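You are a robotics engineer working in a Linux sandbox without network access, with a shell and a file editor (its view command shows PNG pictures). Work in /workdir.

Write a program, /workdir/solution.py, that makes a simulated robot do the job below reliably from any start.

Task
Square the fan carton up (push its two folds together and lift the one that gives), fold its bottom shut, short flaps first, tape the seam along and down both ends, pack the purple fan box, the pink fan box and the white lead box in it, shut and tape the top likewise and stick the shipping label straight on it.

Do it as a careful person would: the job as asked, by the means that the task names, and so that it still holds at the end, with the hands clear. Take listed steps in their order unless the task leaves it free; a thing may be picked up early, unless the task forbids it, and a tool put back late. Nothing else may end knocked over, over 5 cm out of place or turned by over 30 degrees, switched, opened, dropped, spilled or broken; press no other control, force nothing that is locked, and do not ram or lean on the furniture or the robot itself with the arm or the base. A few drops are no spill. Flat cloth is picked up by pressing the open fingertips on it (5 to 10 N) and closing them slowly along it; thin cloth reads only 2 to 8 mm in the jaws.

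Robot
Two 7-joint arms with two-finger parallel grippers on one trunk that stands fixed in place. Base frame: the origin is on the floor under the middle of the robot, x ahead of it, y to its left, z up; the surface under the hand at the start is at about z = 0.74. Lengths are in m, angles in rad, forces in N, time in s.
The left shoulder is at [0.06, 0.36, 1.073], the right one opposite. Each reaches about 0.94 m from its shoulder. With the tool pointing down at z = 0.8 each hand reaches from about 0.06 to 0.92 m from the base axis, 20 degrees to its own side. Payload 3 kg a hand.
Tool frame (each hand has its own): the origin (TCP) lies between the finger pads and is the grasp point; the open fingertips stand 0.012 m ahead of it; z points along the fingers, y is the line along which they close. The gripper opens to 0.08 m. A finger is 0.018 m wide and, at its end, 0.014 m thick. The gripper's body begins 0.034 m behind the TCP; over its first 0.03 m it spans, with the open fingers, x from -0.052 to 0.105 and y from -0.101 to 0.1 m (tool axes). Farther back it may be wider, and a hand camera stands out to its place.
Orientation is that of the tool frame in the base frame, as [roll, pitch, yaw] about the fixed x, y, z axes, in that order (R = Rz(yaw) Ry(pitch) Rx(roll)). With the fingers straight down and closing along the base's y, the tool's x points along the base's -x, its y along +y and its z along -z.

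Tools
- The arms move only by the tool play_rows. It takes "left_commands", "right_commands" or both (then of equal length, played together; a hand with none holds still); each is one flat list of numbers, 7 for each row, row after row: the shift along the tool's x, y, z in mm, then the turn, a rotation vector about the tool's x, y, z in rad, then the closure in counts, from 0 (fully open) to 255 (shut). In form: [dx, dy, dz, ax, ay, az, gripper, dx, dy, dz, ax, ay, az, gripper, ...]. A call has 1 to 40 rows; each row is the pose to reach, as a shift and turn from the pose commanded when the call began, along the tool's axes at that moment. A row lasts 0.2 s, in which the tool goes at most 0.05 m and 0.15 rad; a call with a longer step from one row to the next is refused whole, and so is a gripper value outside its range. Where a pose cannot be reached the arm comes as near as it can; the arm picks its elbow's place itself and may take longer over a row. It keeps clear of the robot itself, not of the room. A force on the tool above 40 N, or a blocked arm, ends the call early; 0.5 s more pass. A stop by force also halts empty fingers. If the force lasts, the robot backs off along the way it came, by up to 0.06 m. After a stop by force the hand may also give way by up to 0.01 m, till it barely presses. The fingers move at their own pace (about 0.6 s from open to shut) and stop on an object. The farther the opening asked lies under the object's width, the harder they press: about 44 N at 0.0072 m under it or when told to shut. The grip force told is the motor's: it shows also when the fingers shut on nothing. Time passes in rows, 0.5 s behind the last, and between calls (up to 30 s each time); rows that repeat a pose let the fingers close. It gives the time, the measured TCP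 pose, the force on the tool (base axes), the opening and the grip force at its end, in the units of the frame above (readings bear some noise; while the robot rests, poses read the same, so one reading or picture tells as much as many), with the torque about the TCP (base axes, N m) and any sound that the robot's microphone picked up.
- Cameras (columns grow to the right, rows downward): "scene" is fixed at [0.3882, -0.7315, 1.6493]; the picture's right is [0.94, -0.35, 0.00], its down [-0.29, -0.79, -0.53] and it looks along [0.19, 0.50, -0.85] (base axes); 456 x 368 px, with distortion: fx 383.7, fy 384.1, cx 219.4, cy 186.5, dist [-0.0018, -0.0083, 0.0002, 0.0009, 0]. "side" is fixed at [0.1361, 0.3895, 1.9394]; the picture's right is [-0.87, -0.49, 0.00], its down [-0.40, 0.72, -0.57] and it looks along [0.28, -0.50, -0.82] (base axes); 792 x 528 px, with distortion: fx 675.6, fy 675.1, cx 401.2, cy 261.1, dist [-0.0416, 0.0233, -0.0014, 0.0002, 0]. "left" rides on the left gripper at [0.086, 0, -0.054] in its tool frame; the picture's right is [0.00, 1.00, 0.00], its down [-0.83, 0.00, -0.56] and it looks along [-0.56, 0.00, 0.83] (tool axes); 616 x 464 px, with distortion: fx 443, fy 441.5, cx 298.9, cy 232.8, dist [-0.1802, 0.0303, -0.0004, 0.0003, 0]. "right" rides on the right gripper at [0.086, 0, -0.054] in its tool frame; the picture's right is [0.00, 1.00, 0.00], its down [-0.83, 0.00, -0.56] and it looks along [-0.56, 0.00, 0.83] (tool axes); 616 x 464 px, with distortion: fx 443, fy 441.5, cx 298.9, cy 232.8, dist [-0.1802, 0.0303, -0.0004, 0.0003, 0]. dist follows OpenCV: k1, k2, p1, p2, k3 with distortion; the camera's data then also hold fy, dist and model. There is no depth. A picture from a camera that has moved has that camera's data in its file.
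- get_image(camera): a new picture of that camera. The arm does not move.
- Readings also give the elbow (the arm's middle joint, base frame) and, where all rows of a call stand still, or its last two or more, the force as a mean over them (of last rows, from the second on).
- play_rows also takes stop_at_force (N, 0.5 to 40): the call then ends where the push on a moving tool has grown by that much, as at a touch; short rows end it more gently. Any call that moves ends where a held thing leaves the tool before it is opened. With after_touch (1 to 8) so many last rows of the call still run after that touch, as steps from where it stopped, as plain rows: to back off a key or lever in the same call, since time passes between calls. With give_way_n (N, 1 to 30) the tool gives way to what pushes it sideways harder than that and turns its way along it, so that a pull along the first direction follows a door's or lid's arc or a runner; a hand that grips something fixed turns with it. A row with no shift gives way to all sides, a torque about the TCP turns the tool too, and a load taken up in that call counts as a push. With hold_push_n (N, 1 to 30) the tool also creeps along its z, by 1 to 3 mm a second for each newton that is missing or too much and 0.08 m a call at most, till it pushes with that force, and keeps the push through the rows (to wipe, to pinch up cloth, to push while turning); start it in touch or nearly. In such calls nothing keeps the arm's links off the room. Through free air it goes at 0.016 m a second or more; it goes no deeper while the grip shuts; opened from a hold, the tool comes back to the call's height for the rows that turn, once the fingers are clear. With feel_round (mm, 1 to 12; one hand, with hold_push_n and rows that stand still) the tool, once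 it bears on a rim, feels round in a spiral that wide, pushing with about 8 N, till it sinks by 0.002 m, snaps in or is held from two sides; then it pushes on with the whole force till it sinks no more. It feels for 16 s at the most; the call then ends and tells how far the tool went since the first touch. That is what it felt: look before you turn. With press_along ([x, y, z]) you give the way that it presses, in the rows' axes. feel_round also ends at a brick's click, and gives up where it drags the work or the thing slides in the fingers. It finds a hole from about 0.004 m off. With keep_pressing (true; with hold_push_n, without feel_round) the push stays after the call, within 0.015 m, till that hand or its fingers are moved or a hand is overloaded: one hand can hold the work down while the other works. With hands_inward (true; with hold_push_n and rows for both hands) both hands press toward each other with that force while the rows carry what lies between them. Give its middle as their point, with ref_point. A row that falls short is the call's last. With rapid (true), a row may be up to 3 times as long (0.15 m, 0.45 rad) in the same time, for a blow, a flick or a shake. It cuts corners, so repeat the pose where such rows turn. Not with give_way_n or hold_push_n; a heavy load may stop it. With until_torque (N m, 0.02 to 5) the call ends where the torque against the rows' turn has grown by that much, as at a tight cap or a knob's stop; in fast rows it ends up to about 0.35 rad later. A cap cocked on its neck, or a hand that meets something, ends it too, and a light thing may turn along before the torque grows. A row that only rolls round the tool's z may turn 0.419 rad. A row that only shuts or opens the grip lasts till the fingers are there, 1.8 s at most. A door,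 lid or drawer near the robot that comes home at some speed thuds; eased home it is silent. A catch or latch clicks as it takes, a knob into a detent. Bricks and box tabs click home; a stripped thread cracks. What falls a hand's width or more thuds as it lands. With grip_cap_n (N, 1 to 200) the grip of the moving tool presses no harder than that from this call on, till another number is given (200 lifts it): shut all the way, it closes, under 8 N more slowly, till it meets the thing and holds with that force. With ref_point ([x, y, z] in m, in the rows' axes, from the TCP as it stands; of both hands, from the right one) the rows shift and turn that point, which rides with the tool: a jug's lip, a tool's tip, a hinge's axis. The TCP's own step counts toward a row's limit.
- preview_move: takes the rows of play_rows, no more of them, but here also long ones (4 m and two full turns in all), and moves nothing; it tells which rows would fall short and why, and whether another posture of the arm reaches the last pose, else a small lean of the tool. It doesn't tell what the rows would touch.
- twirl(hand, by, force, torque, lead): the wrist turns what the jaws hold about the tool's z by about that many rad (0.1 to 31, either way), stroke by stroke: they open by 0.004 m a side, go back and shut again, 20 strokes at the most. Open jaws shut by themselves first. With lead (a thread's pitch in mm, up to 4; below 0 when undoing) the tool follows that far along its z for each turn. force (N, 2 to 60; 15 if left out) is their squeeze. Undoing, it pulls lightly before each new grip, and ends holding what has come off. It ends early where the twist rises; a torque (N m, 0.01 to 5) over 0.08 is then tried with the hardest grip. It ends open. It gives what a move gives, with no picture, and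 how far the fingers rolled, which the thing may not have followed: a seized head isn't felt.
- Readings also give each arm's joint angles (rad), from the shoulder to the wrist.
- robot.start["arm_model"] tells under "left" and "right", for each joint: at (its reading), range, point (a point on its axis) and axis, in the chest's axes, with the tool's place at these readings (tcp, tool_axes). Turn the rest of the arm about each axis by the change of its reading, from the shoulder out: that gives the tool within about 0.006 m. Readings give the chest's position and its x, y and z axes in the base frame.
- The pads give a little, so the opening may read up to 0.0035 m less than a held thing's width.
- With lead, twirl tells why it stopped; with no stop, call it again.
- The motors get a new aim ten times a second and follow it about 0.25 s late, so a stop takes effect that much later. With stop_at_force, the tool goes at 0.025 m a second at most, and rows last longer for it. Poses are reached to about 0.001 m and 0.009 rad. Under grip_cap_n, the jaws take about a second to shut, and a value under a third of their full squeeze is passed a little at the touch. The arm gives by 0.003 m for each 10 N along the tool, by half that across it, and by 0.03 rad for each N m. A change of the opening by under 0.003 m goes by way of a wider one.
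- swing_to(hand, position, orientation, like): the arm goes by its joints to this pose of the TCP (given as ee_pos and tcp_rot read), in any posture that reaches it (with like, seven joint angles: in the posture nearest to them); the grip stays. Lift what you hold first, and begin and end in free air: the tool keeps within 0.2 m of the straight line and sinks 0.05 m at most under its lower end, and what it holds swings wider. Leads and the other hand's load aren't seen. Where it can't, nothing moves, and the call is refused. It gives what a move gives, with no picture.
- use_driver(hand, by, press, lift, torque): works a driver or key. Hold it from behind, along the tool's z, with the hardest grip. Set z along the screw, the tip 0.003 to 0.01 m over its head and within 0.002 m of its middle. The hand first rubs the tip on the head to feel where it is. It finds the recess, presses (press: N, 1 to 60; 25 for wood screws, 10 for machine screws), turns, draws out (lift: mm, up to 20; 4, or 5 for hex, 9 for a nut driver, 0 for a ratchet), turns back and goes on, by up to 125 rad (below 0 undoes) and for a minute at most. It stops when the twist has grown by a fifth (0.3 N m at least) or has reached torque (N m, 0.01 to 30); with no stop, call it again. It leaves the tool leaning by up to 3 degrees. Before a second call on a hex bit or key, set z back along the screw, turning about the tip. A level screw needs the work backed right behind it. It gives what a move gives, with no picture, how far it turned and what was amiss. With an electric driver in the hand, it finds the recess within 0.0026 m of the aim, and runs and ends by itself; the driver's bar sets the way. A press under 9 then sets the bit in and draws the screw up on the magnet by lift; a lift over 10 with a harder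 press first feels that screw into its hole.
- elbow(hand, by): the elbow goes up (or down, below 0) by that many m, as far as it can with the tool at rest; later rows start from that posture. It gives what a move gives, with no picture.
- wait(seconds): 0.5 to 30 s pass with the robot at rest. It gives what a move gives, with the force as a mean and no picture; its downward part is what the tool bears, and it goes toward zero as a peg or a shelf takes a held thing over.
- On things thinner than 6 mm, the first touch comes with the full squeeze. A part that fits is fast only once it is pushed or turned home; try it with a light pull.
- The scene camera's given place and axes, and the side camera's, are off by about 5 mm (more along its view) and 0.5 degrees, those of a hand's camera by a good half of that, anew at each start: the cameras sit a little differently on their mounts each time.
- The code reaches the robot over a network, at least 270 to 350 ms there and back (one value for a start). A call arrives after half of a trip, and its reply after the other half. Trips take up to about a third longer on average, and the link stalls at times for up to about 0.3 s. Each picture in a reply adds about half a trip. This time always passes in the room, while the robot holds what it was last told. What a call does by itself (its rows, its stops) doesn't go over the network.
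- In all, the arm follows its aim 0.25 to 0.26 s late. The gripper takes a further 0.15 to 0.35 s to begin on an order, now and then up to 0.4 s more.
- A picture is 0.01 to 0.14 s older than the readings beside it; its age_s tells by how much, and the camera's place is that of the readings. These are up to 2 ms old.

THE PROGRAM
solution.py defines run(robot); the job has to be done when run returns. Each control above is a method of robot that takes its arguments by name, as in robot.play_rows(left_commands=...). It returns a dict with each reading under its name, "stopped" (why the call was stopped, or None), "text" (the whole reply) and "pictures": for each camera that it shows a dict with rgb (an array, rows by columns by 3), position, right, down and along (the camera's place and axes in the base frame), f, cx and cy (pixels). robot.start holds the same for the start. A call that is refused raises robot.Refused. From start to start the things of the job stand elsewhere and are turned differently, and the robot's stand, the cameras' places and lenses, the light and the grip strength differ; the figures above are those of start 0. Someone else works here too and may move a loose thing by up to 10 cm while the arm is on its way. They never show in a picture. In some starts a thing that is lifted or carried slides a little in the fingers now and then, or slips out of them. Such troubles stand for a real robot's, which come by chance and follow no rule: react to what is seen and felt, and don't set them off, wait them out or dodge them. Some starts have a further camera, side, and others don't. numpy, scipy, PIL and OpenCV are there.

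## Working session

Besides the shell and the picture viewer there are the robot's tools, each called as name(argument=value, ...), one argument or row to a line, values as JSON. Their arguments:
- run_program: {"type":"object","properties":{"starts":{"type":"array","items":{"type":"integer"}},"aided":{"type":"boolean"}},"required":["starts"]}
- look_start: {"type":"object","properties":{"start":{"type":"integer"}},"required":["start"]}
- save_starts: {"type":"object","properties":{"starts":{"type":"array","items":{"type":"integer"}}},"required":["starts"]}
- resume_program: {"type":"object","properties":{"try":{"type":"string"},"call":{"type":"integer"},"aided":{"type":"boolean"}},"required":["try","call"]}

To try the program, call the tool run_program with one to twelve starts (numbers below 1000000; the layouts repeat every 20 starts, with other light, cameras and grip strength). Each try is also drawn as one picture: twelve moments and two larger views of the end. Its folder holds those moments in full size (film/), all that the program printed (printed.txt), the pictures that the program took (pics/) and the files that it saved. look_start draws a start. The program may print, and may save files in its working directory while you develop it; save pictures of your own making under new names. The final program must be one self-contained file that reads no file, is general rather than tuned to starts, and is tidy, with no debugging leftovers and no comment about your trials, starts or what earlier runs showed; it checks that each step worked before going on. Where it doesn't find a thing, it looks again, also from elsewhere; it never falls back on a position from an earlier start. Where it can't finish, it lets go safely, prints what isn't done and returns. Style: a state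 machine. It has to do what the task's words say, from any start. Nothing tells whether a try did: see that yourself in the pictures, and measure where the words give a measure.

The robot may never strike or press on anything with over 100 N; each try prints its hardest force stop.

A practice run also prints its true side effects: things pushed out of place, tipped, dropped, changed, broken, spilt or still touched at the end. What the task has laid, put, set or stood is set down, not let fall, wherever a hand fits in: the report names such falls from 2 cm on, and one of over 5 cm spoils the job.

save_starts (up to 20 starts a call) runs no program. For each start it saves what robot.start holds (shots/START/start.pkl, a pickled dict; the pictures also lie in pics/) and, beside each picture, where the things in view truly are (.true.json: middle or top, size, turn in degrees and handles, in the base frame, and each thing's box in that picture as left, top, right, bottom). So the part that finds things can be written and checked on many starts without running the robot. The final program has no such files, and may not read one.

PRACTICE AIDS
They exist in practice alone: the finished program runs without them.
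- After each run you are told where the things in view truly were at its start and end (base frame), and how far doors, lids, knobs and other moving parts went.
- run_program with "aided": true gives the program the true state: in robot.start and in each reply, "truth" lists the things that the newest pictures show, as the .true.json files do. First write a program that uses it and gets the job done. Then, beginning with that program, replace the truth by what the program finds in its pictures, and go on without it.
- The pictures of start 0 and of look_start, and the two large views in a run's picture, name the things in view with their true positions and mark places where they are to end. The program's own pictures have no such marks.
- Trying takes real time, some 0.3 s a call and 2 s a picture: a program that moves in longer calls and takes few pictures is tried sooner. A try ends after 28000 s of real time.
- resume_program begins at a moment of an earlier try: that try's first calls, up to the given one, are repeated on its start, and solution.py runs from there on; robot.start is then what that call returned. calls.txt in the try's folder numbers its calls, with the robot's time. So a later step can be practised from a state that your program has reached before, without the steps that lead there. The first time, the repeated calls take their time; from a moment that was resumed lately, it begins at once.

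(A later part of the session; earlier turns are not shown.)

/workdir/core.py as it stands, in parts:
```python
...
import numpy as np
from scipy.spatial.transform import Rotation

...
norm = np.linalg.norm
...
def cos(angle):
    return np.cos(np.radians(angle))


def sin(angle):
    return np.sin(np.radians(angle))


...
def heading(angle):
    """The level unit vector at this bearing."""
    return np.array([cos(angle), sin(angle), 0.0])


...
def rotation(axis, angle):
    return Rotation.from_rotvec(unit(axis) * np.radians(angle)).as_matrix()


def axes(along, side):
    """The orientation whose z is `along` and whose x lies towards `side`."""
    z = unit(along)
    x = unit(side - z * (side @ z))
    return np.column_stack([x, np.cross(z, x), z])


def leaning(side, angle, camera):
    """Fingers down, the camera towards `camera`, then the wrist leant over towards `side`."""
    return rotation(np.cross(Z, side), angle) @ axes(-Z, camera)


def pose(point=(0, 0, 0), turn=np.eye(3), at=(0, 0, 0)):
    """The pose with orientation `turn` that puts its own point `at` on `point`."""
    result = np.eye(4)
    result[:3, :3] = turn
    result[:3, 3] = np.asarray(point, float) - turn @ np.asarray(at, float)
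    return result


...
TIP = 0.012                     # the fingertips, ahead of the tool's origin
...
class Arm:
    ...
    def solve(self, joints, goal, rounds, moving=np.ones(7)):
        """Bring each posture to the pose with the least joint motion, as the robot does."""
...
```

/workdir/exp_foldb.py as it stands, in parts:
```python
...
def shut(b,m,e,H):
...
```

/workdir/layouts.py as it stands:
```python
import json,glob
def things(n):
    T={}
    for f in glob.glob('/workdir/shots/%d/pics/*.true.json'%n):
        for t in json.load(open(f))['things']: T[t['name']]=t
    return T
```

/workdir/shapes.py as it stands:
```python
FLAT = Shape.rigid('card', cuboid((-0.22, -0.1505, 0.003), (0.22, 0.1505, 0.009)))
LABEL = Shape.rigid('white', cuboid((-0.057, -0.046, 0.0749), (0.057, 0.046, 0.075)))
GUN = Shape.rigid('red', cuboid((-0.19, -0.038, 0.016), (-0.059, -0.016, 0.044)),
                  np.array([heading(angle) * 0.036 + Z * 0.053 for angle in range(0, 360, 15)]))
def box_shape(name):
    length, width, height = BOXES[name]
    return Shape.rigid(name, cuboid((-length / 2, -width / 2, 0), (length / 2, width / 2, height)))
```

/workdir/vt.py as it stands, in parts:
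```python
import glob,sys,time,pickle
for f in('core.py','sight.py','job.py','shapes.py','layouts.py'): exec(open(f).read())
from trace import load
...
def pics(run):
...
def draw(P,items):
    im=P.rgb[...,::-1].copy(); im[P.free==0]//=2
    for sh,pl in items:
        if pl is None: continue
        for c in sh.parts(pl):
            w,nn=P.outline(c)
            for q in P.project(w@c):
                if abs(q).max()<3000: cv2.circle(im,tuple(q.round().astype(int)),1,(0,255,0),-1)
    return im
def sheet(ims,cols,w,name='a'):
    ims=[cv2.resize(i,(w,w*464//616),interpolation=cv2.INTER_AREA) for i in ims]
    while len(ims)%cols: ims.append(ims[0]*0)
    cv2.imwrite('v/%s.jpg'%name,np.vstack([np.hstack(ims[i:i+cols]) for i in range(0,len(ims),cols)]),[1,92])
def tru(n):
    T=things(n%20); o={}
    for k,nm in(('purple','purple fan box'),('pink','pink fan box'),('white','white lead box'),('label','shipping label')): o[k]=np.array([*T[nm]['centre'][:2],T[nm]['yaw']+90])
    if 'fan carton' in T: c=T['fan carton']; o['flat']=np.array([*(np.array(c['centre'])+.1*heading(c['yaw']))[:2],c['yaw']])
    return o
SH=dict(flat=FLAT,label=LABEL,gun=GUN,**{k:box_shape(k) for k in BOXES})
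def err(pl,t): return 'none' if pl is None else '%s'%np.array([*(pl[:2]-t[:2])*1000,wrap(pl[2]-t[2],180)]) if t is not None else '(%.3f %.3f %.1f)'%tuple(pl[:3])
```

```bash
cd /workdir && cp job.py job_old.py && cat > things.py <<'E'


# ---------------------------------------------------------------------------
# The things of the job. The place of one that lies on the table is (x, y, bearing).
# ---------------------------------------------------------------------------

TABLE = 0.74
LENGTH, WIDTH = 0.24, 0.20      # of the carton's panels
HALF_LENGTH, HALF_WIDTH = 0.1218, 0.1018    # from its middle to the middle of the card
CARD = 0.0035
OUTER_LENGTH, OUTER_WIDTH = HALF_LENGTH + CARD / 2, HALF_WIDTH + CARD / 2
WALL, FLAP = 0.094, 0.10        # between the short flaps' hinges; from hinge to tip
RIM_UPSIDE_DOWN, RIM_UPRIGHT = 0.198, 0.0998    # height of the short flaps' hinges
LONG_HINGE = 0.004              # the long flaps' hinges, over those of the short ones
LID = LONG_HINGE + CARD / 2     # the face of the shut long flaps, likewise
FLAT_HALF = (LENGTH + WIDTH) / 2

ROLL, ROLLER = 0.055, 0.0135    # radii of the gun's roll of tape and of its roller
ROLLER_FROM_ROLL = np.array([0.107, -0.060, 0.029])     # from under the roll's middle, as the gun lies
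GUN_GRIP = pose((-0.182, 0.033, 0), np.diag([-1.0, 1, -1]))     # the tool, in the roller's frame
HANDLE_WIDTH = 0.022
HANDLE_END = (0.115, 0, 0)      # in the tool's frame

BOXES = {'purple': (0.178, 0.054, 0.076), 'pink': (0.178, 0.054, 0.076), 'white': (0.10, 0.04, 0.04)}
LABEL_LENGTH, LABEL_WIDTH, FEEDER_HEIGHT = 0.114, 0.092, 0.075


def cuboid(low, high):
    return np.array([(x, y, z) for z in (low[2], high[2]) for x in (low[0], high[0]) for y in (low[1], high[1])])


def block(length, width, top, foot=0):
    return cuboid((-length / 2, -width / 2, foot), (length / 2, width / 2, top))


def disc(radius, height):
    return np.array([heading(angle) * radius + Z * height for angle in range(0, 360, 15)])


def placed(points, p):
    return np.asarray(points) @ p[:3, :3].T + p[:3, 3]


def lying(place):
    return pose((place[0], place[1], TABLE), axes(Z, heading(place[2])))


HANDLE = cuboid((-0.19, -0.038, 0.016), (-0.059, -0.016, 0.044))
# The convex parts with which each thing takes up room on the table; the label's is its feeder.
BULK = {'gun': [HANDLE, disc(ROLL, 0), cuboid((0, -0.074, 0), (0.121, -0.03, 0))],
        'label': [cuboid((-0.086, -0.06, 0), (0.057, 0.06, 0))],
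        **{name: [block(*size)] for name, size in BOXES.items()}}


def rim_points(parts, place):
    """Points every few millimetres round the footprints of these parts."""
    points = []
    for part in parts:
        ring = cv2.convexHull(placed(part, lying(place))[:, :2].astype(np.float32))[:, 0]
        points += [np.linspace(a, b, int(norm(b - a) / 0.005) + 2) for a, b in zip(ring, np.roll(ring, -1, axis=0))]
    return np.vstack(points)


class Carton:
    """A standing carton. `end` points along the seam towards the robot, `side` across it to the right."""

    def __init__(self, x, y, direction, corner, rim):
        self.place, self.rim = np.array([x, y, direction, corner]), rim
        self.middle, self.direction, self.corner = np.array([x, y, TABLE]), direction, corner
        self.end, self.side = heading(direction), heading(direction + corner)

    def point(self, along, across, up):
        """A point by its distances from the middle of the rim."""
        return self.middle + along * self.end + across * self.side + (self.rim + up) * Z

    def walls(self):
        return np.array([self.point(*corner) for corner in block(2 * OUTER_LENGTH, 2 * OUTER_WIDTH, LID, -self.rim)])

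    def flaps(self, angles):
        """The near, far, left and right flap, each folded in by its angle."""
        near, far, left, right = angles
        short = [[self.point(sign * (HALF_LENGTH - r * sin(angle)), across, r * cos(angle))
                  for r in (0, FLAP) for across in (-WIDTH / 2, WIDTH / 2)] for sign, angle in ((1, near), (-1, far))]
        long = [[self.point(along, sign * (HALF_WIDTH - r * sin(angle)), LONG_HINGE + r * cos(angle))
                 for r in (0, FLAP) for along in (-LENGTH / 2, LENGTH / 2)] for sign, angle in ((-1, left), (1, right))]
        return list(np.array(short + long))

    def room(self, points):
        """How far the nearest of these points is from its footprint."""
        ring = cv2.convexHull(self.walls()[:, :2].astype(np.float32))
        return min(-cv2.pointPolygonTest(ring, (float(x), float(y)), True) for x, y in points)
E
cat > sight.py <<'E'


# ---------------------------------------------------------------------------
# Seeing. A thing is a few convex parts of one paint; it is found by fitting their outline to pictures.
# ---------------------------------------------------------------------------

LENS = np.array([0.086, 0, -0.054])     # a hand's camera, in the tool's frame
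LENS_TILT = 34.2                        # between the fingers and its axis
FREE_TILT = 28                          # between the fingers and the middle of its free view
# Red over green and blue over green, as logarithms and against the table's; and how far they may be off.
PAINTS = {'card': (0.34, -0.46, 0.29), 'tape': (0.46, -0.66, 0.19), 'red': (1.0, -0.08, 0.42),
          'purple': (0.13, 0.26, 0.13), 'pink': (0.32, 0.09, 0.14), 'white': (0.05, -0.02, 0.14), 'table': (0, 0, 0.1)}


def watching(target, side, height, tilt):
    """The pose from which a hand's camera looks at a point, from `height` above it and `tilt` towards `side`."""
    return pose(target + (Z + side * np.tan(np.radians(tilt))) * height, leaning(side, tilt - FREE_TILT, side), LENS)


def tones(rgb):
    red, green, blue = cv2.split(np.log(cv2.GaussianBlur(rgb.astype(np.float32), (0, 0), 0.9) + 4))
    return np.dstack([red - green, blue - green, green])


def table_tone(rgb):
    """The commonest greyish tone of a picture."""
    tone = tones(rgb).reshape(-1, 3)
    middle = np.array([-0.03, -0.04, np.median(tone[:, 2])])
    for spread in (0.25, 0.12, 0.06):
        near = (norm(tone[:, :2] - middle[:2], axis=1) < spread) & (abs(tone[:, 2] - middle[2]) < 0.5)
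        middle = np.median(tone[near], axis=0)
    return middle


class Picture:
    def __init__(self, data, grey, gap):
        self.eye = np.array(data['position'])
        self.turn = np.column_stack([data['right'], data['down'], data['along']])
        self.focus, self.centre = np.array([data['f'], data['fy']]), np.array([data['cx'], data['cy']])
        self.lens = data['dist']
        self.tone = (tones(data['rgb']) - grey).astype(np.float32)
        self.free = np.ones(self.tone.shape[:2], np.float32)
        tool = pose(self.eye, rotation(self.turn[:, 0], LENS_TILT) @ axes(self.turn[:, 2], -self.turn[:, 1]), LENS)
        for side in (-1, 1):
            finger = [(x, side * (gap / 2 + y), z) for x in (-0.012, 0.012)
                      for y, z in ((-0.002, TIP + 0.002), (0.016, TIP + 0.002), (0.028, -0.02), (0.028, -0.034), (-0.002, -0.034))]
            cv2.fillConvexPoly(self.free, cv2.convexHull(self.project(placed(finger, tool)).astype(np.int32)), 0)

    def project(self, points):
        x, y, z = np.moveaxis((points - self.eye) @ self.turn, -1, 0)
        x, y = x / np.maximum(z, 0.005), y / np.maximum(z, 0.005)
        k1, k2, p1, p2, k3 = self.lens
        r = np.minimum(x * x + y * y, 2)
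        swell = 1 + r * (k1 + r * (k2 + r * k3))
        bent = [x * swell + 2 * p1 * x * y + p2 * (r + 2 * x * x), y * swell + p1 * (r + 2 * y * y) + 2 * p2 * x * y]
        return np.stack(bent, axis=-1) * self.focus + self.centre

    def cast(self, points, height):
        """Where the rays through these points meet a level plane."""
        return self.eye + (points - self.eye) * (height - self.eye[2]) / (points[:, 2:] - self.eye[2])

    def likeness(self, paint):
        """For each pixel, from 0 to 1, how like the paint it is; NaN where the fingers are."""
        red, blue, spread = PAINTS[paint]
        alike = 1 / (1 + (np.hypot(self.tone[..., 0] - red, self.tone[..., 1] - blue) / spread) ** 6)
        if paint == 'white':
            alike *= np.clip((self.tone[..., 2] - 0.05) / 0.4, 0, 1)
        if paint == 'table':
            alike *= self.tone[..., 2] > -0.6
        return np.where(self.free > 0, alike, np.nan).astype(np.float32)

    def sample(self, image, points):
        pixels = self.project(points).astype(np.float32)
        return cv2.remap(image, pixels[..., 0], pixels[..., 1], cv2.INTER_LINEAR, borderValue=np.nan)

    def share(self, paint, points):
        """How much of these points shows the paint."""
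        seen = self.sample(self.likeness(paint), np.array([points]))
        return np.nan_to_num(seen).sum() / max(np.isfinite(seen).sum(), 0.3 * len(points))

    def plan_view(self, paint, height, low, high, step):
        """The likeness on a level rectangle, with x along the rows; and the points of it."""
        xs, ys = np.meshgrid(np.arange(low[0], high[0], step), np.arange(low[1], high[1], step), indexing='ij')
        grid = np.dstack([xs, ys, np.full_like(xs, height)])
        return self.sample(self.likeness(paint), grid), grid

    def outline(self, parts):
        """Points along the outline of these parts, as weights of all their corners, and a step outward from each."""
        corners, weights, onward, owners, rings = np.vstack(parts), [], [], [], []
        one, first = np.eye(len(corners)), 0
        for k, part in enumerate(parts):
            shadow = self.cast(part, TABLE)[:, :2].astype(np.float32)
            ring = cv2.convexHull(shadow, returnPoints=False)[:, 0]
            rings.append(shadow[ring])
            for a, b in zip(first + ring, first + np.roll(ring, -1)):
                count = int(norm(corners[a] - corners[b]) / 0.005) + 1
                weights += [one[a] + (one[b] - one[a]) * (i + 0.5) / count for i in range(count)]
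                onward += [corners[b] - corners[a]] * count
                owners += [k] * count
            first += len(part)
        points = np.array(weights) @ corners
        outward = np.cross(points - self.eye, onward)
        outward /= -norm(outward, axis=1, keepdims=True) - 1e-12
        beyond = self.cast(points + outward * 0.004, TABLE)
        bare = [all(cv2.pointPolygonTest(ring, (x, y), False) < 0 for ring in rings) for x, y, _ in beyond]
        return np.array(weights)[bare], outward[bare]


class Shape:
    """`parts(place)` gives the corners of each convex part; `units` are small steps of each number of a place."""

    def __init__(self, paint, parts, units=(0.001, 0.001, 0.5)):
        self.paint, self.parts, self.units = paint, parts, np.array(units)

    @classmethod
    def rigid(cls, paint, *parts):
        return cls(paint, lambda place: [placed(part, lying(place)) for part in parts])

    @classmethod
    def carton(cls, rim, shut):
        """Its place is x, y, direction and corner, and then how far each flap leans in, unless they are shut."""
        def parts(place):
            carton = Carton(*place[:4], rim)
            return [carton.walls()] + ([] if shut else carton.flaps(place[4:]))
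        return cls('card', parts, (0.001, 0.001, 0.5, 0.5) + (() if shut else (0.5,) * 4))

    def candidates(self, picture, guess, reach, sweep, count):
        """The places within `reach` and `sweep` of the guess where the picture has most of this shape, and how much."""
        top = np.vstack(self.parts(guess))[:, 2].max()
        size = norm(picture.cast(np.vstack(self.parts(guess)), top)[:, :2] - guess[:2], axis=1).max()
        step = max(0.004, size / 40)
        half = int(size / step) + 6
        view, grid = picture.plan_view(self.paint, top, guess[:2] - reach - half * step, guess[:2] + reach + half * step, step)
        without_print = cv2.morphologyEx(np.nan_to_num(view), cv2.MORPH_CLOSE, np.ones((4, 4)))
        view = np.where(np.isnan(view), 0, without_print - 0.4).astype(np.float32)
        found = []
        for turn in np.arange(-sweep, sweep + 1, 5):
            place = np.array([*guess[:2], guess[2] + turn, *guess[3:]])
            body = np.zeros((2 * half + 1,) * 2, np.float32)
            for part in self.parts(place):
                shadow = (picture.cast(part, top)[:, :2] - guess[:2])[:, ::-1] / step + half
                cv2.fillConvexPoly(body, cv2.convexHull(shadow.round().astype(np.int32)), 1)
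            fringe = cv2.dilate(body, np.ones((7, 7))) - body
            match = cv2.matchTemplate(view, body / body.sum() - fringe / fringe.sum(), cv2.TM_CCORR)
            for i, j in np.argwhere((match == cv2.dilate(match, np.ones((9, 9)))) & (match > 0.3)):
                found.append((np.array([*grid[i + half, j + half, :2], *place[2:]]), match[i, j]))
        best = []
        for place, match in sorted(found, key=lambda entry: -entry[1]):
            if len(best) < count and all(norm((place - other)[:3] / [0.02, 0.02, 15]) > 1 for other, _ in best):
                best.append((place, match))
        return best

    def fit(self, pictures, place, reaches=(0.024, 0.014, 0.008, 0.005, 0.004, 0.004)):
        """The place near this one that fits the pictures best, and the share of the outline that is then seen."""
        place = np.array(place, float)
        likenesses = [picture.likeness(self.paint) for picture in pictures]
        for reach in reaches:
            parts = self.parts(place)
            corners = np.vstack(parts)
            nudged = np.array([np.vstack(self.parts(place + nudge)) - corners for nudge in np.diag(self.units)])
            slopes, misses, strengths = [], [], []
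            for picture, likeness in zip(pictures, likenesses):
                weights, outward = picture.outline(parts)
                points = weights @ corners
                step = norm(points - picture.eye, axis=1).mean() / picture.focus[0] / 2     # half a pixel
                offsets = np.arange(-int(reach / step) - 4, int(reach / step) + 5) * step
                across = picture.sample(likeness, points[:, None] + outward[:, None] * offsets[:, None])
                seen = np.isfinite(across[:, len(offsets) // 2])
                offsets = offsets[4:-4]
                drop = np.clip(np.nan_to_num(across[:, :-8] - across[:, 8:]), 0, 1) ** 2
                best = (drop * np.exp(-(offsets / reach) ** 2)).argmax(1)
                drop *= abs(np.arange(len(offsets)) - best[:, None]) <= 4
                misses.append((drop @ offsets / (drop.sum(1) + 1e-9))[seen])
                strengths.append(np.clip(drop.max(1) * 4, 0, 1)[seen])
                slopes.append(((weights @ nudged) * outward).sum(2).T[seen])
            slopes, misses, strengths = np.vstack(slopes), np.hstack(misses), np.hstack(strengths)
            change = np.zeros(len(place))
            for _ in range(5):
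                trust = strengths / (1 + ((misses - slopes @ change) / (reach / 2)) ** 2) ** 2
                change = np.linalg.solve(slopes.T * trust @ slopes + 1e-7 * np.eye(len(place)), slopes.T * trust @ misses)
            place += change * self.units
        return place, (strengths * (abs(misses - slopes @ change) < 0.003)).sum() / max(len(misses), 25)

    def find(self, pictures, guess, reach, sweep, count=3):
        """The best place round the guess, and how sure it is, from 0 to 1."""
        best = (None, 0)
        for picture in pictures:
            for place, match in self.candidates(picture, np.array(guess, float), np.array(reach), sweep, count):
                place, seen = self.fit([picture], place)
                best = max(best, (place, np.sqrt(seen * match)), key=lambda entry: entry[1])
        return best if best[0] is None else (self.fit(pictures, best[0], (0.008, 0.005, 0.005))[0], best[1])


SHAPES = {'flat': Shape.rigid('card', block(2 * FLAT_HALF, 0.301, 0.009, 0.003)),
          'gun': Shape.rigid('red', HANDLE, disc(0.036, 0.053)),
          'label': Shape.rigid('white', block(LABEL_LENGTH, LABEL_WIDTH, FEEDER_HEIGHT, FEEDER_HEIGHT - 0.0001)),
          **{name: Shape.rigid(name, block(*size)) for name, size in BOXES.items()}}


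def table_edge(pictures):
    """The x at which the table's top begins."""
    views = [picture.plan_view('table', TABLE, (0.1, -0.6), (0.8, 0.5), 0.004) for picture in pictures]
    rows = np.hstack([view for view, _ in views])
    is_table = np.nansum(rows, axis=1) > 0.25 * np.isfinite(rows).sum(1) + 1
    begins = np.flatnonzero(np.convolve(is_table, np.ones(8), 'valid') == 8)
    return views[0][1][begins[0], 0, 0] if len(begins) and begins[0] else None
E
sed -i "s/for f in('core.py','sight.py','job.py','shapes.py','layouts.py')/for f in('core.py','things.py','sight.py','layouts.py')/; s/^SH=.*/SH=SHAPES/" vt.py
python3 - <<'E'
s=open('/workdir/vt.py').read()
a=s.index("        for c in sh.parts(pl):"); b=s.index("    return im")
s=s[:a]+"""        c=sh.parts(pl); w,nn=P.outline(c)
        for q in P.project(w@np.vstack(c)):
            if abs(q).max()<3000: cv2.circle(im,tuple(q.round().astype(int)),1,(0,255,0),-1)
"""+s[b:]
open('/workdir/vt.py','w').write(s)
E
cat > t.py <<'E'
exec(open('vt.py').read())
ims=[]
for n in(20,21,24,32):
    P=pics('036_start%d'%n); t=tru(n); t0=time.time(); e=table_edge(P[:2]); print(n,'edge',e); it=[]
    for k,g,r,sw in(('flat',(e+.17,-.28,-90),(.15,.25),40),('gun',(e+.25,-.58,0),(.2,.25),60),('label',(e+.33,.08,180),(.15,.3),60),('purple',(e+.17,.15,180),(.22,.4),90),('pink',(e+.17,.15,180),(.22,.4),90),('white',(e+.17,.1,180),(.2,.4),90)):
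        pl,q=SH[k].find(P[:2],g,r,sw); print('  ',k,err(pl,t.get(k)),'%.2f'%q); it.append((SH[k],pl))
    print('  %.1fs'%(time.time()-t0)); ims+=[draw(p,it) for p in P[:2]]
    if n==21:
        for p,k in zip(P[2:],'flat white gun gun purple pink pink white white label'.split()):
            g=dict(zip('flat gun label purple pink white'.split(),it))[k][1]
            pl,q=SH[k].fit([p],g); pl2,q2=SH[k].find([p],g,.1,20); print('     ',k,'z%.2f'%(p.eye[2]-.74),err(pl,t.get(k)),'%.2f'%q,err(pl2,t.get(k)),'%.2f'%q2)
sheet(ims,4,380)
E
python3 t.py
```

```text
20 edge 0.3520000000000002<string>:165: RuntimeWarning: Mean of empty slice.
numpy/_core/_methods.py:144: RuntimeWarning: invalid value encountered in scalar divide
  ret = ret.dtype.type(ret / rcount)
Traceback (most recent call last):
  File "/workdir/t.py", line 6, in <module>
    pl,q=SH[k].find(P[:2],g,r,sw); print('  ',k,err(pl,t.get(k)),'%.2f'%q); it.append((SH[k],pl))
         ~~~~~~~~~~^^^^^^^^^^^^^^
  File "<string>", line 189, in find
  File "<string>", line 166, in fit
ValueError: cannot convert float NaN to integer
```

```bash
cd /workdir && sed -i 's|outward /= -norm(outward, axis=1, keepdims=True) - 1e-12|outward /= norm(outward, axis=1, keepdims=True) + 1e-12|' sight.py && python3 t.py
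```

```text
20 edge 0.3520000000000002
   flat [4.1 4.2 0. ] 0.95
   gun (0.593 -0.690 9.5) 0.89
   label [5.3 7.5 0.1] 0.91
   purple [3.9 7.3 0. ] 0.85
   pink [ 5.4 -6.1 -0. ] 0.95
   white [-161.1  -40.   -85.9] 0.64
  1.8s
21 edge 0.2080000000000001
   flat [ 1.9 -2.2  0.9] 0.87
   gun (0.425 -0.451 16.3) 0.81
   label [-1.3 -1.   0.5] 0.90
   purple [ 1.1 -0.5 -0.1] 0.90
   pink [ 0.9 -2.1  0.2] 0.85
   white [200.2  21.4 -70.8] 0.59
  1.6s
      flat z0.52 [ 4.3  0.1 -0.3] 0.75 [ 4.2  0.1 -0.3] 0.77
      white z0.60 [211.7  21.7 -71.2] 0.75 [280.4  28.5 -71.4] 0.68
      gun z0.35 (0.425 -0.450 15.7) 1.00 (0.425 -0.450 15.7) 0.86
      gun z0.14 (0.424 -0.450 15.7) 1.00 (0.423 -0.450 15.7) 0.64
      purple z0.36 [ 2.4 -1.   0. ] 0.97 [ 2.3 -1.   0. ] 0.92
      pink z0.36 [ 1.7 -0.9  0.1] 0.98 [ 1.6 -0.9  0.1] 0.94
      pink z0.16 [-4.6  0.9  0. ] 1.00 [-4.6  1.   0. ] 0.82
      white z0.32 [202.   19.3 -75.2] 0.23 [275.   25.8 -71.5] 0.64
      white z0.13 [200.2  21.4 -70.8] 0.00 none 0.00
      label z0.35 [ 0.4 -0.3 -0.2] 1.00 [ 0.4 -0.3 -0.2] 0.94
24 edge 0.24400000000000013
   flat (0.441 -0.221 -90.1) 0.87
   gun (0.483 -0.542 10.7) 0.86
   label [-6.4  1.2 -0.3] 0.91
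   purple [-6.7  0.3  0.3] 0.95
   pink [-5.   3.   0.5] 0.94
   white [-4.2  4.5 -3.4] 0.78
  1.9s
32 edge 0.29600000000000015
   flat (0.497 -0.348 -105.0) 0.94
   gun (0.557 -0.669 -11.2) 0.90
   label [ 4.  -2.6  0.4] 0.88
   purple [-0.9 -1.9 -0.4] 0.94
   pink [-2.5  1.2  0. ] 0.93
   white [ 1.7 -7.4  0.9] 0.60
  1.9s
```

```bash
cd /workdir && cat > t.py <<'E'
exec(open('vt.py').read())
ims=[]
for n in(20,21,24,32):
    P=pics('036_start%d'%n)[0]; t=tru(n)['white']; q=P.project(np.array([*t[:2],.78])).astype(int); l=np.nan_to_num(P.likeness('white'))
    s=np.s_[max(q[1]-60,0):q[1]+60,max(q[0]-80,0):q[0]+80]
    ims+=[P.rgb[...,::-1][s].copy(),cv2.cvtColor((l[s]*255).astype(np.uint8),cv2.COLOR_GRAY2BGR)]
    pts=placed([(x,y,.04) for x,y in((.046,0),(-.046,0),(0,.016),(0,-.016))],lying(t))
    print(n,[np.round([P.sample(P.tone[...,k].copy(),p[None,None])[0,0] for k in range(3)],2).tolist() for p in pts])
    print([(err(p,t),round(float(m),2)) for p,m in SH['white'].candidates(P,np.array([t[0],.1,180]),np.array([.2,.4]),90,5)])
cv2.imwrite('v/a.jpg',np.vstack([np.hstack([cv2.resize(i,(320,240)) for i in ims[k:k+4]]) for k in(0,4)]))
E
python3 t.py
```

```text
20 [[0.05000000074505806, -0.019999999552965164, 0.3199999928474426], [0.03999999910593033, -0.019999999552965164, 0.07999999821186066], [0.05999999865889549, -0.0, -0.2800000011920929], [0.05999999865889549, -0.019999999552965164, 0.25]]
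[('[196.  39.  89.]', 0.42), ('[160.  39.  89.]', 0.42), ('[196.  39.  89.]', 0.42), ('[-152.  379.  -86.]', 0.41), ('[160.  39.  89.]', 0.41)]
21 [[0.05000000074505806, -0.029999999329447746, 0.3199999928474426], [0.05000000074505806, -0.019999999552965164, 0.3499999940395355], [0.05000000074505806, -0.019999999552965164, 0.33000001311302185], [0.05000000074505806, -0.019999999552965164, 0.3199999928474426]]
[('[196.  24. -77.]', 0.43), ('[196.  24. -77.]', 0.43), ('[196.  28. -62.]', 0.41), ('[4. 4. 3.]', 0.36), ('[196.  28.  88.]', 0.32)]
24 [[0.05999999865889549, -0.029999999329447746, 0.5099999904632568], [0.07000000029802322, -0.029999999329447746, 0.44999998807907104], [0.05999999865889549, -0.019999999552965164, 0.47999998927116394], [0.019999999552965164, -0.029999999329447746, -0.3700000047683716]]
[('[  84. -131.    3.]', 0.66), ('[  84. -131.    3.]', 0.65), ('[0. 5. 3.]', 0.62), ('[0. 5. 3.]', 0.61), ('[  48. -103.  -87.]', 0.57)]
32 [[0.05000000074505806, -0.029999999329447746, 0.3700000047683716], [0.03999999910593033, -0.029999999329447746, 0.3100000023841858], [0.05000000074505806, -0.029999999329447746, 0.36000001430511475], [0.05000000074505806, -0.029999999329447746, 0.4000000059604645]]
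[('[4. 2. 5.]', 0.54), ('[  0.   2. -10.]', 0.49), ('[184.  22.  40.]', 0.42), ('[184.  18.  40.]', 0.4), ('[ 4.  2. 25.]', 0.33)]
```

View /workdir/v/a.jpg

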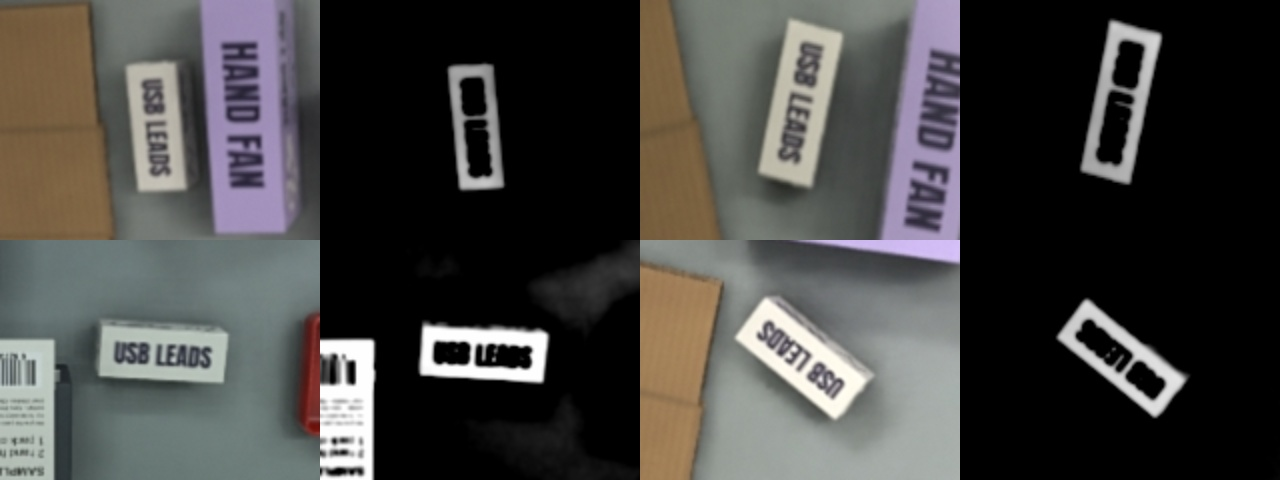

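```bash
cd /workdir && python3 - <<'E'
s=open('sight.py').read()
s=s.replace("np.clip((self.tone[..., 2] - 0.05) / 0.4, 0, 1)","np.clip((self.tone[..., 2] - 0.07) / 0.25, 0, 1)")
s=s.replace("""        without_print = cv2.morphologyEx(np.nan_to_num(view), cv2.MORPH_CLOSE, np.ones((4, 4)))
""","""        without_print = binary_fill_holes(cv2.morphologyEx(np.nan_to_num(view), cv2.MORPH_CLOSE, np.ones((3, 3))) > 0.5)
""")
s=s.replace("""          **{name: Shape.rigid(name, block(*size)) for name, size in BOXES.items()}}""","""          'purple': Shape.rigid('purple', block(*BOXES['purple'])),
          'pink': Shape.rigid('pink', block(*BOXES['pink'])),
          'white': Shape.rigid('white', block(*BOXES['white'], BOXES['white'][2] - 0.0001))}""")
open('sight.py','w').write(s)
s=open('core.py').read()
s=s.replace("from scipy.spatial.transform","from scipy.ndimage import binary_fill_holes\nfrom scipy.spatial.transform")
open('core.py','w').write(s)
E
cat > t.py <<'E'
exec(open('vt.py').read())
for n in(20,21,24,32):
    P=pics('036_start%d'%n); t=tru(n); t0=time.time(); e=table_edge(P[:2]); it=[]; o=''
    for k,g,r,sw in(('flat',(e+.17,-.28,-90),(.15,.25),40),('gun',(e+.25,-.58,0),(.2,.25),60),('label',(e+.33,.08,180),(.15,.3),60),('purple',(e+.17,.15,180),(.22,.4),90),('pink',(e+.17,.15,180),(.22,.4),90),('white',(e+.17,.1,180),(.2,.4),90)):
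        pl,q=SH[k].find(P[:2],g,r,sw); o+=' %s %s %.2f'%(k,err(pl,t.get(k)),q); it.append((SH[k],pl))
    print(n,o,'\n   ',[(err(p,t['white']),round(float(m),2),round(SH['white'].fit(P[:1],p)[1],2)) for p,m in SH['white'].candidates(P[0],np.array([e+.17,.1,180]),np.array([.2,.4]),90,4)])
    if n==21:
        for p,k in zip(P[2:],'flat white gun gun purple pink pink white white label'.split()):
            g=dict(zip('flat gun label purple pink white'.split(),it))[k][1]
            pl,q=SH[k].fit([p],g); pl2,q2=SH[k].find([p],g,.1,20); print('     ',k,'z%.2f'%(p.eye[2]-.74),err(pl,t.get(k)),'%.2f'%q,err(pl2,t.get(k)),'%.2f'%q2)
E
python3 t.py
```

```text
20  flat [4.1 4.2 0. ] 0.96 gun (0.593 -0.690 9.5) 0.90 label [5.2 7.5 0. ] 0.96 purple [3.9 7.3 0. ] 0.89 pink [ 5.4 -6.1 -0. ] 0.96 white [3.3 5.8 0.3] 0.92 
    [('[ 4. -5. -6.]', 0.78, np.float32(0.98)), ('[-160.  407.  -86.]', 0.69, np.float32(0.73)), ('[ 4. -5. 14.]', 0.69, np.float32(0.98)), ('[-160.  407.   84.]', 0.67, np.float32(0.74))]
21  flat [ 1.9 -2.2  0.9] 0.88 gun (0.425 -0.451 16.3) 0.81 label [-1.4 -1.2  0.3] 0.96 purple [ 1.1 -0.5 -0.1] 0.91 pink [ 0.9 -2.1  0.2] 0.86 white [-0.2 -0.5  0.2] 0.90 
    [('[2. 0. 3.]', 0.8, np.float32(1.0)), ('[  2.   0. -17.]', 0.63, np.float32(1.0)), ('[194.  20. -67.]', 0.62, np.float32(0.68)), ('[194.  20. -77.]', 0.59, np.float32(0.66))]
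      flat z0.52 [ 4.3  0.1 -0.3] 0.75 [ 4.2  0.1 -0.3] 0.82
      white z0.60 [-0.5 -1.  -0.5] 1.00 [-0.5 -1.  -0.5] 0.92
      gun z0.35 (0.425 -0.450 15.7) 1.00 (0.425 -0.450 15.7) 0.87
      gun z0.14 (0.424 -0.450 15.7) 1.00 (0.423 -0.450 15.7) 0.67
      purple z0.36 [ 2.4 -1.   0. ] 0.97 [ 2.3 -1.   0. ] 0.93
      pink z0.36 [ 1.7 -0.9  0.1] 0.98 [ 1.6 -0.9  0.1] 0.93
      pink z0.16 [-4.6  0.9  0. ] 1.00 [-4.6  1.   0. ] 0.83
      white z0.32 [-1.3 -0.7 -0.5] 1.00 [-1.2 -0.7 -0.4] 0.92
      white z0.13 [ 1.1 -0.3  0.2] 0.75 [ 1.  -0.5 -0.1] 0.68
      label z0.35 [ 0.3 -0.3 -0.2] 1.00 [ 0.3 -0.3 -0.2] 0.95
24  flat (0.441 -0.221 -90.1) 0.88 gun (0.483 -0.542 10.7) 0.87 label [-6.3  1.3 -0.1] 0.94 purple [-6.7  0.3  0.3] 0.96 pink [-5.   3.   0.5] 0.96 white [-6.7  1.1 -0.2] 0.95 
    [('[-7.  1.  3.]', 0.9, np.float32(1.0)), ('[-7.  1.  3.]', 0.87, np.float32(1.0)), ('[ -7.   1. -17.]', 0.67, np.float32(1.0)), ('[   5. -135.    3.]', 0.65, np.float32(0.66))]
32  flat (0.497 -0.348 -105.0) 0.96 gun (0.557 -0.669 -11.2) 0.92 label [ 3.3 -2.7  0.3] 0.96 purple [-0.9 -1.9 -0.4] 0.95 pink [-2.5  1.2  0. ] 0.96 white [ 2.6 -5.6  0.3] 0.94 
    [('[-3. -2.  5.]', 0.88, np.float32(1.0)), ('[ -3.  -2. -15.]', 0.7, np.float32(1.0)), ('[177.  18.  40.]', 0.66, np.float32(0.68)), ('[177.  14.  40.]', 0.63, np.float32(0.68))]
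```

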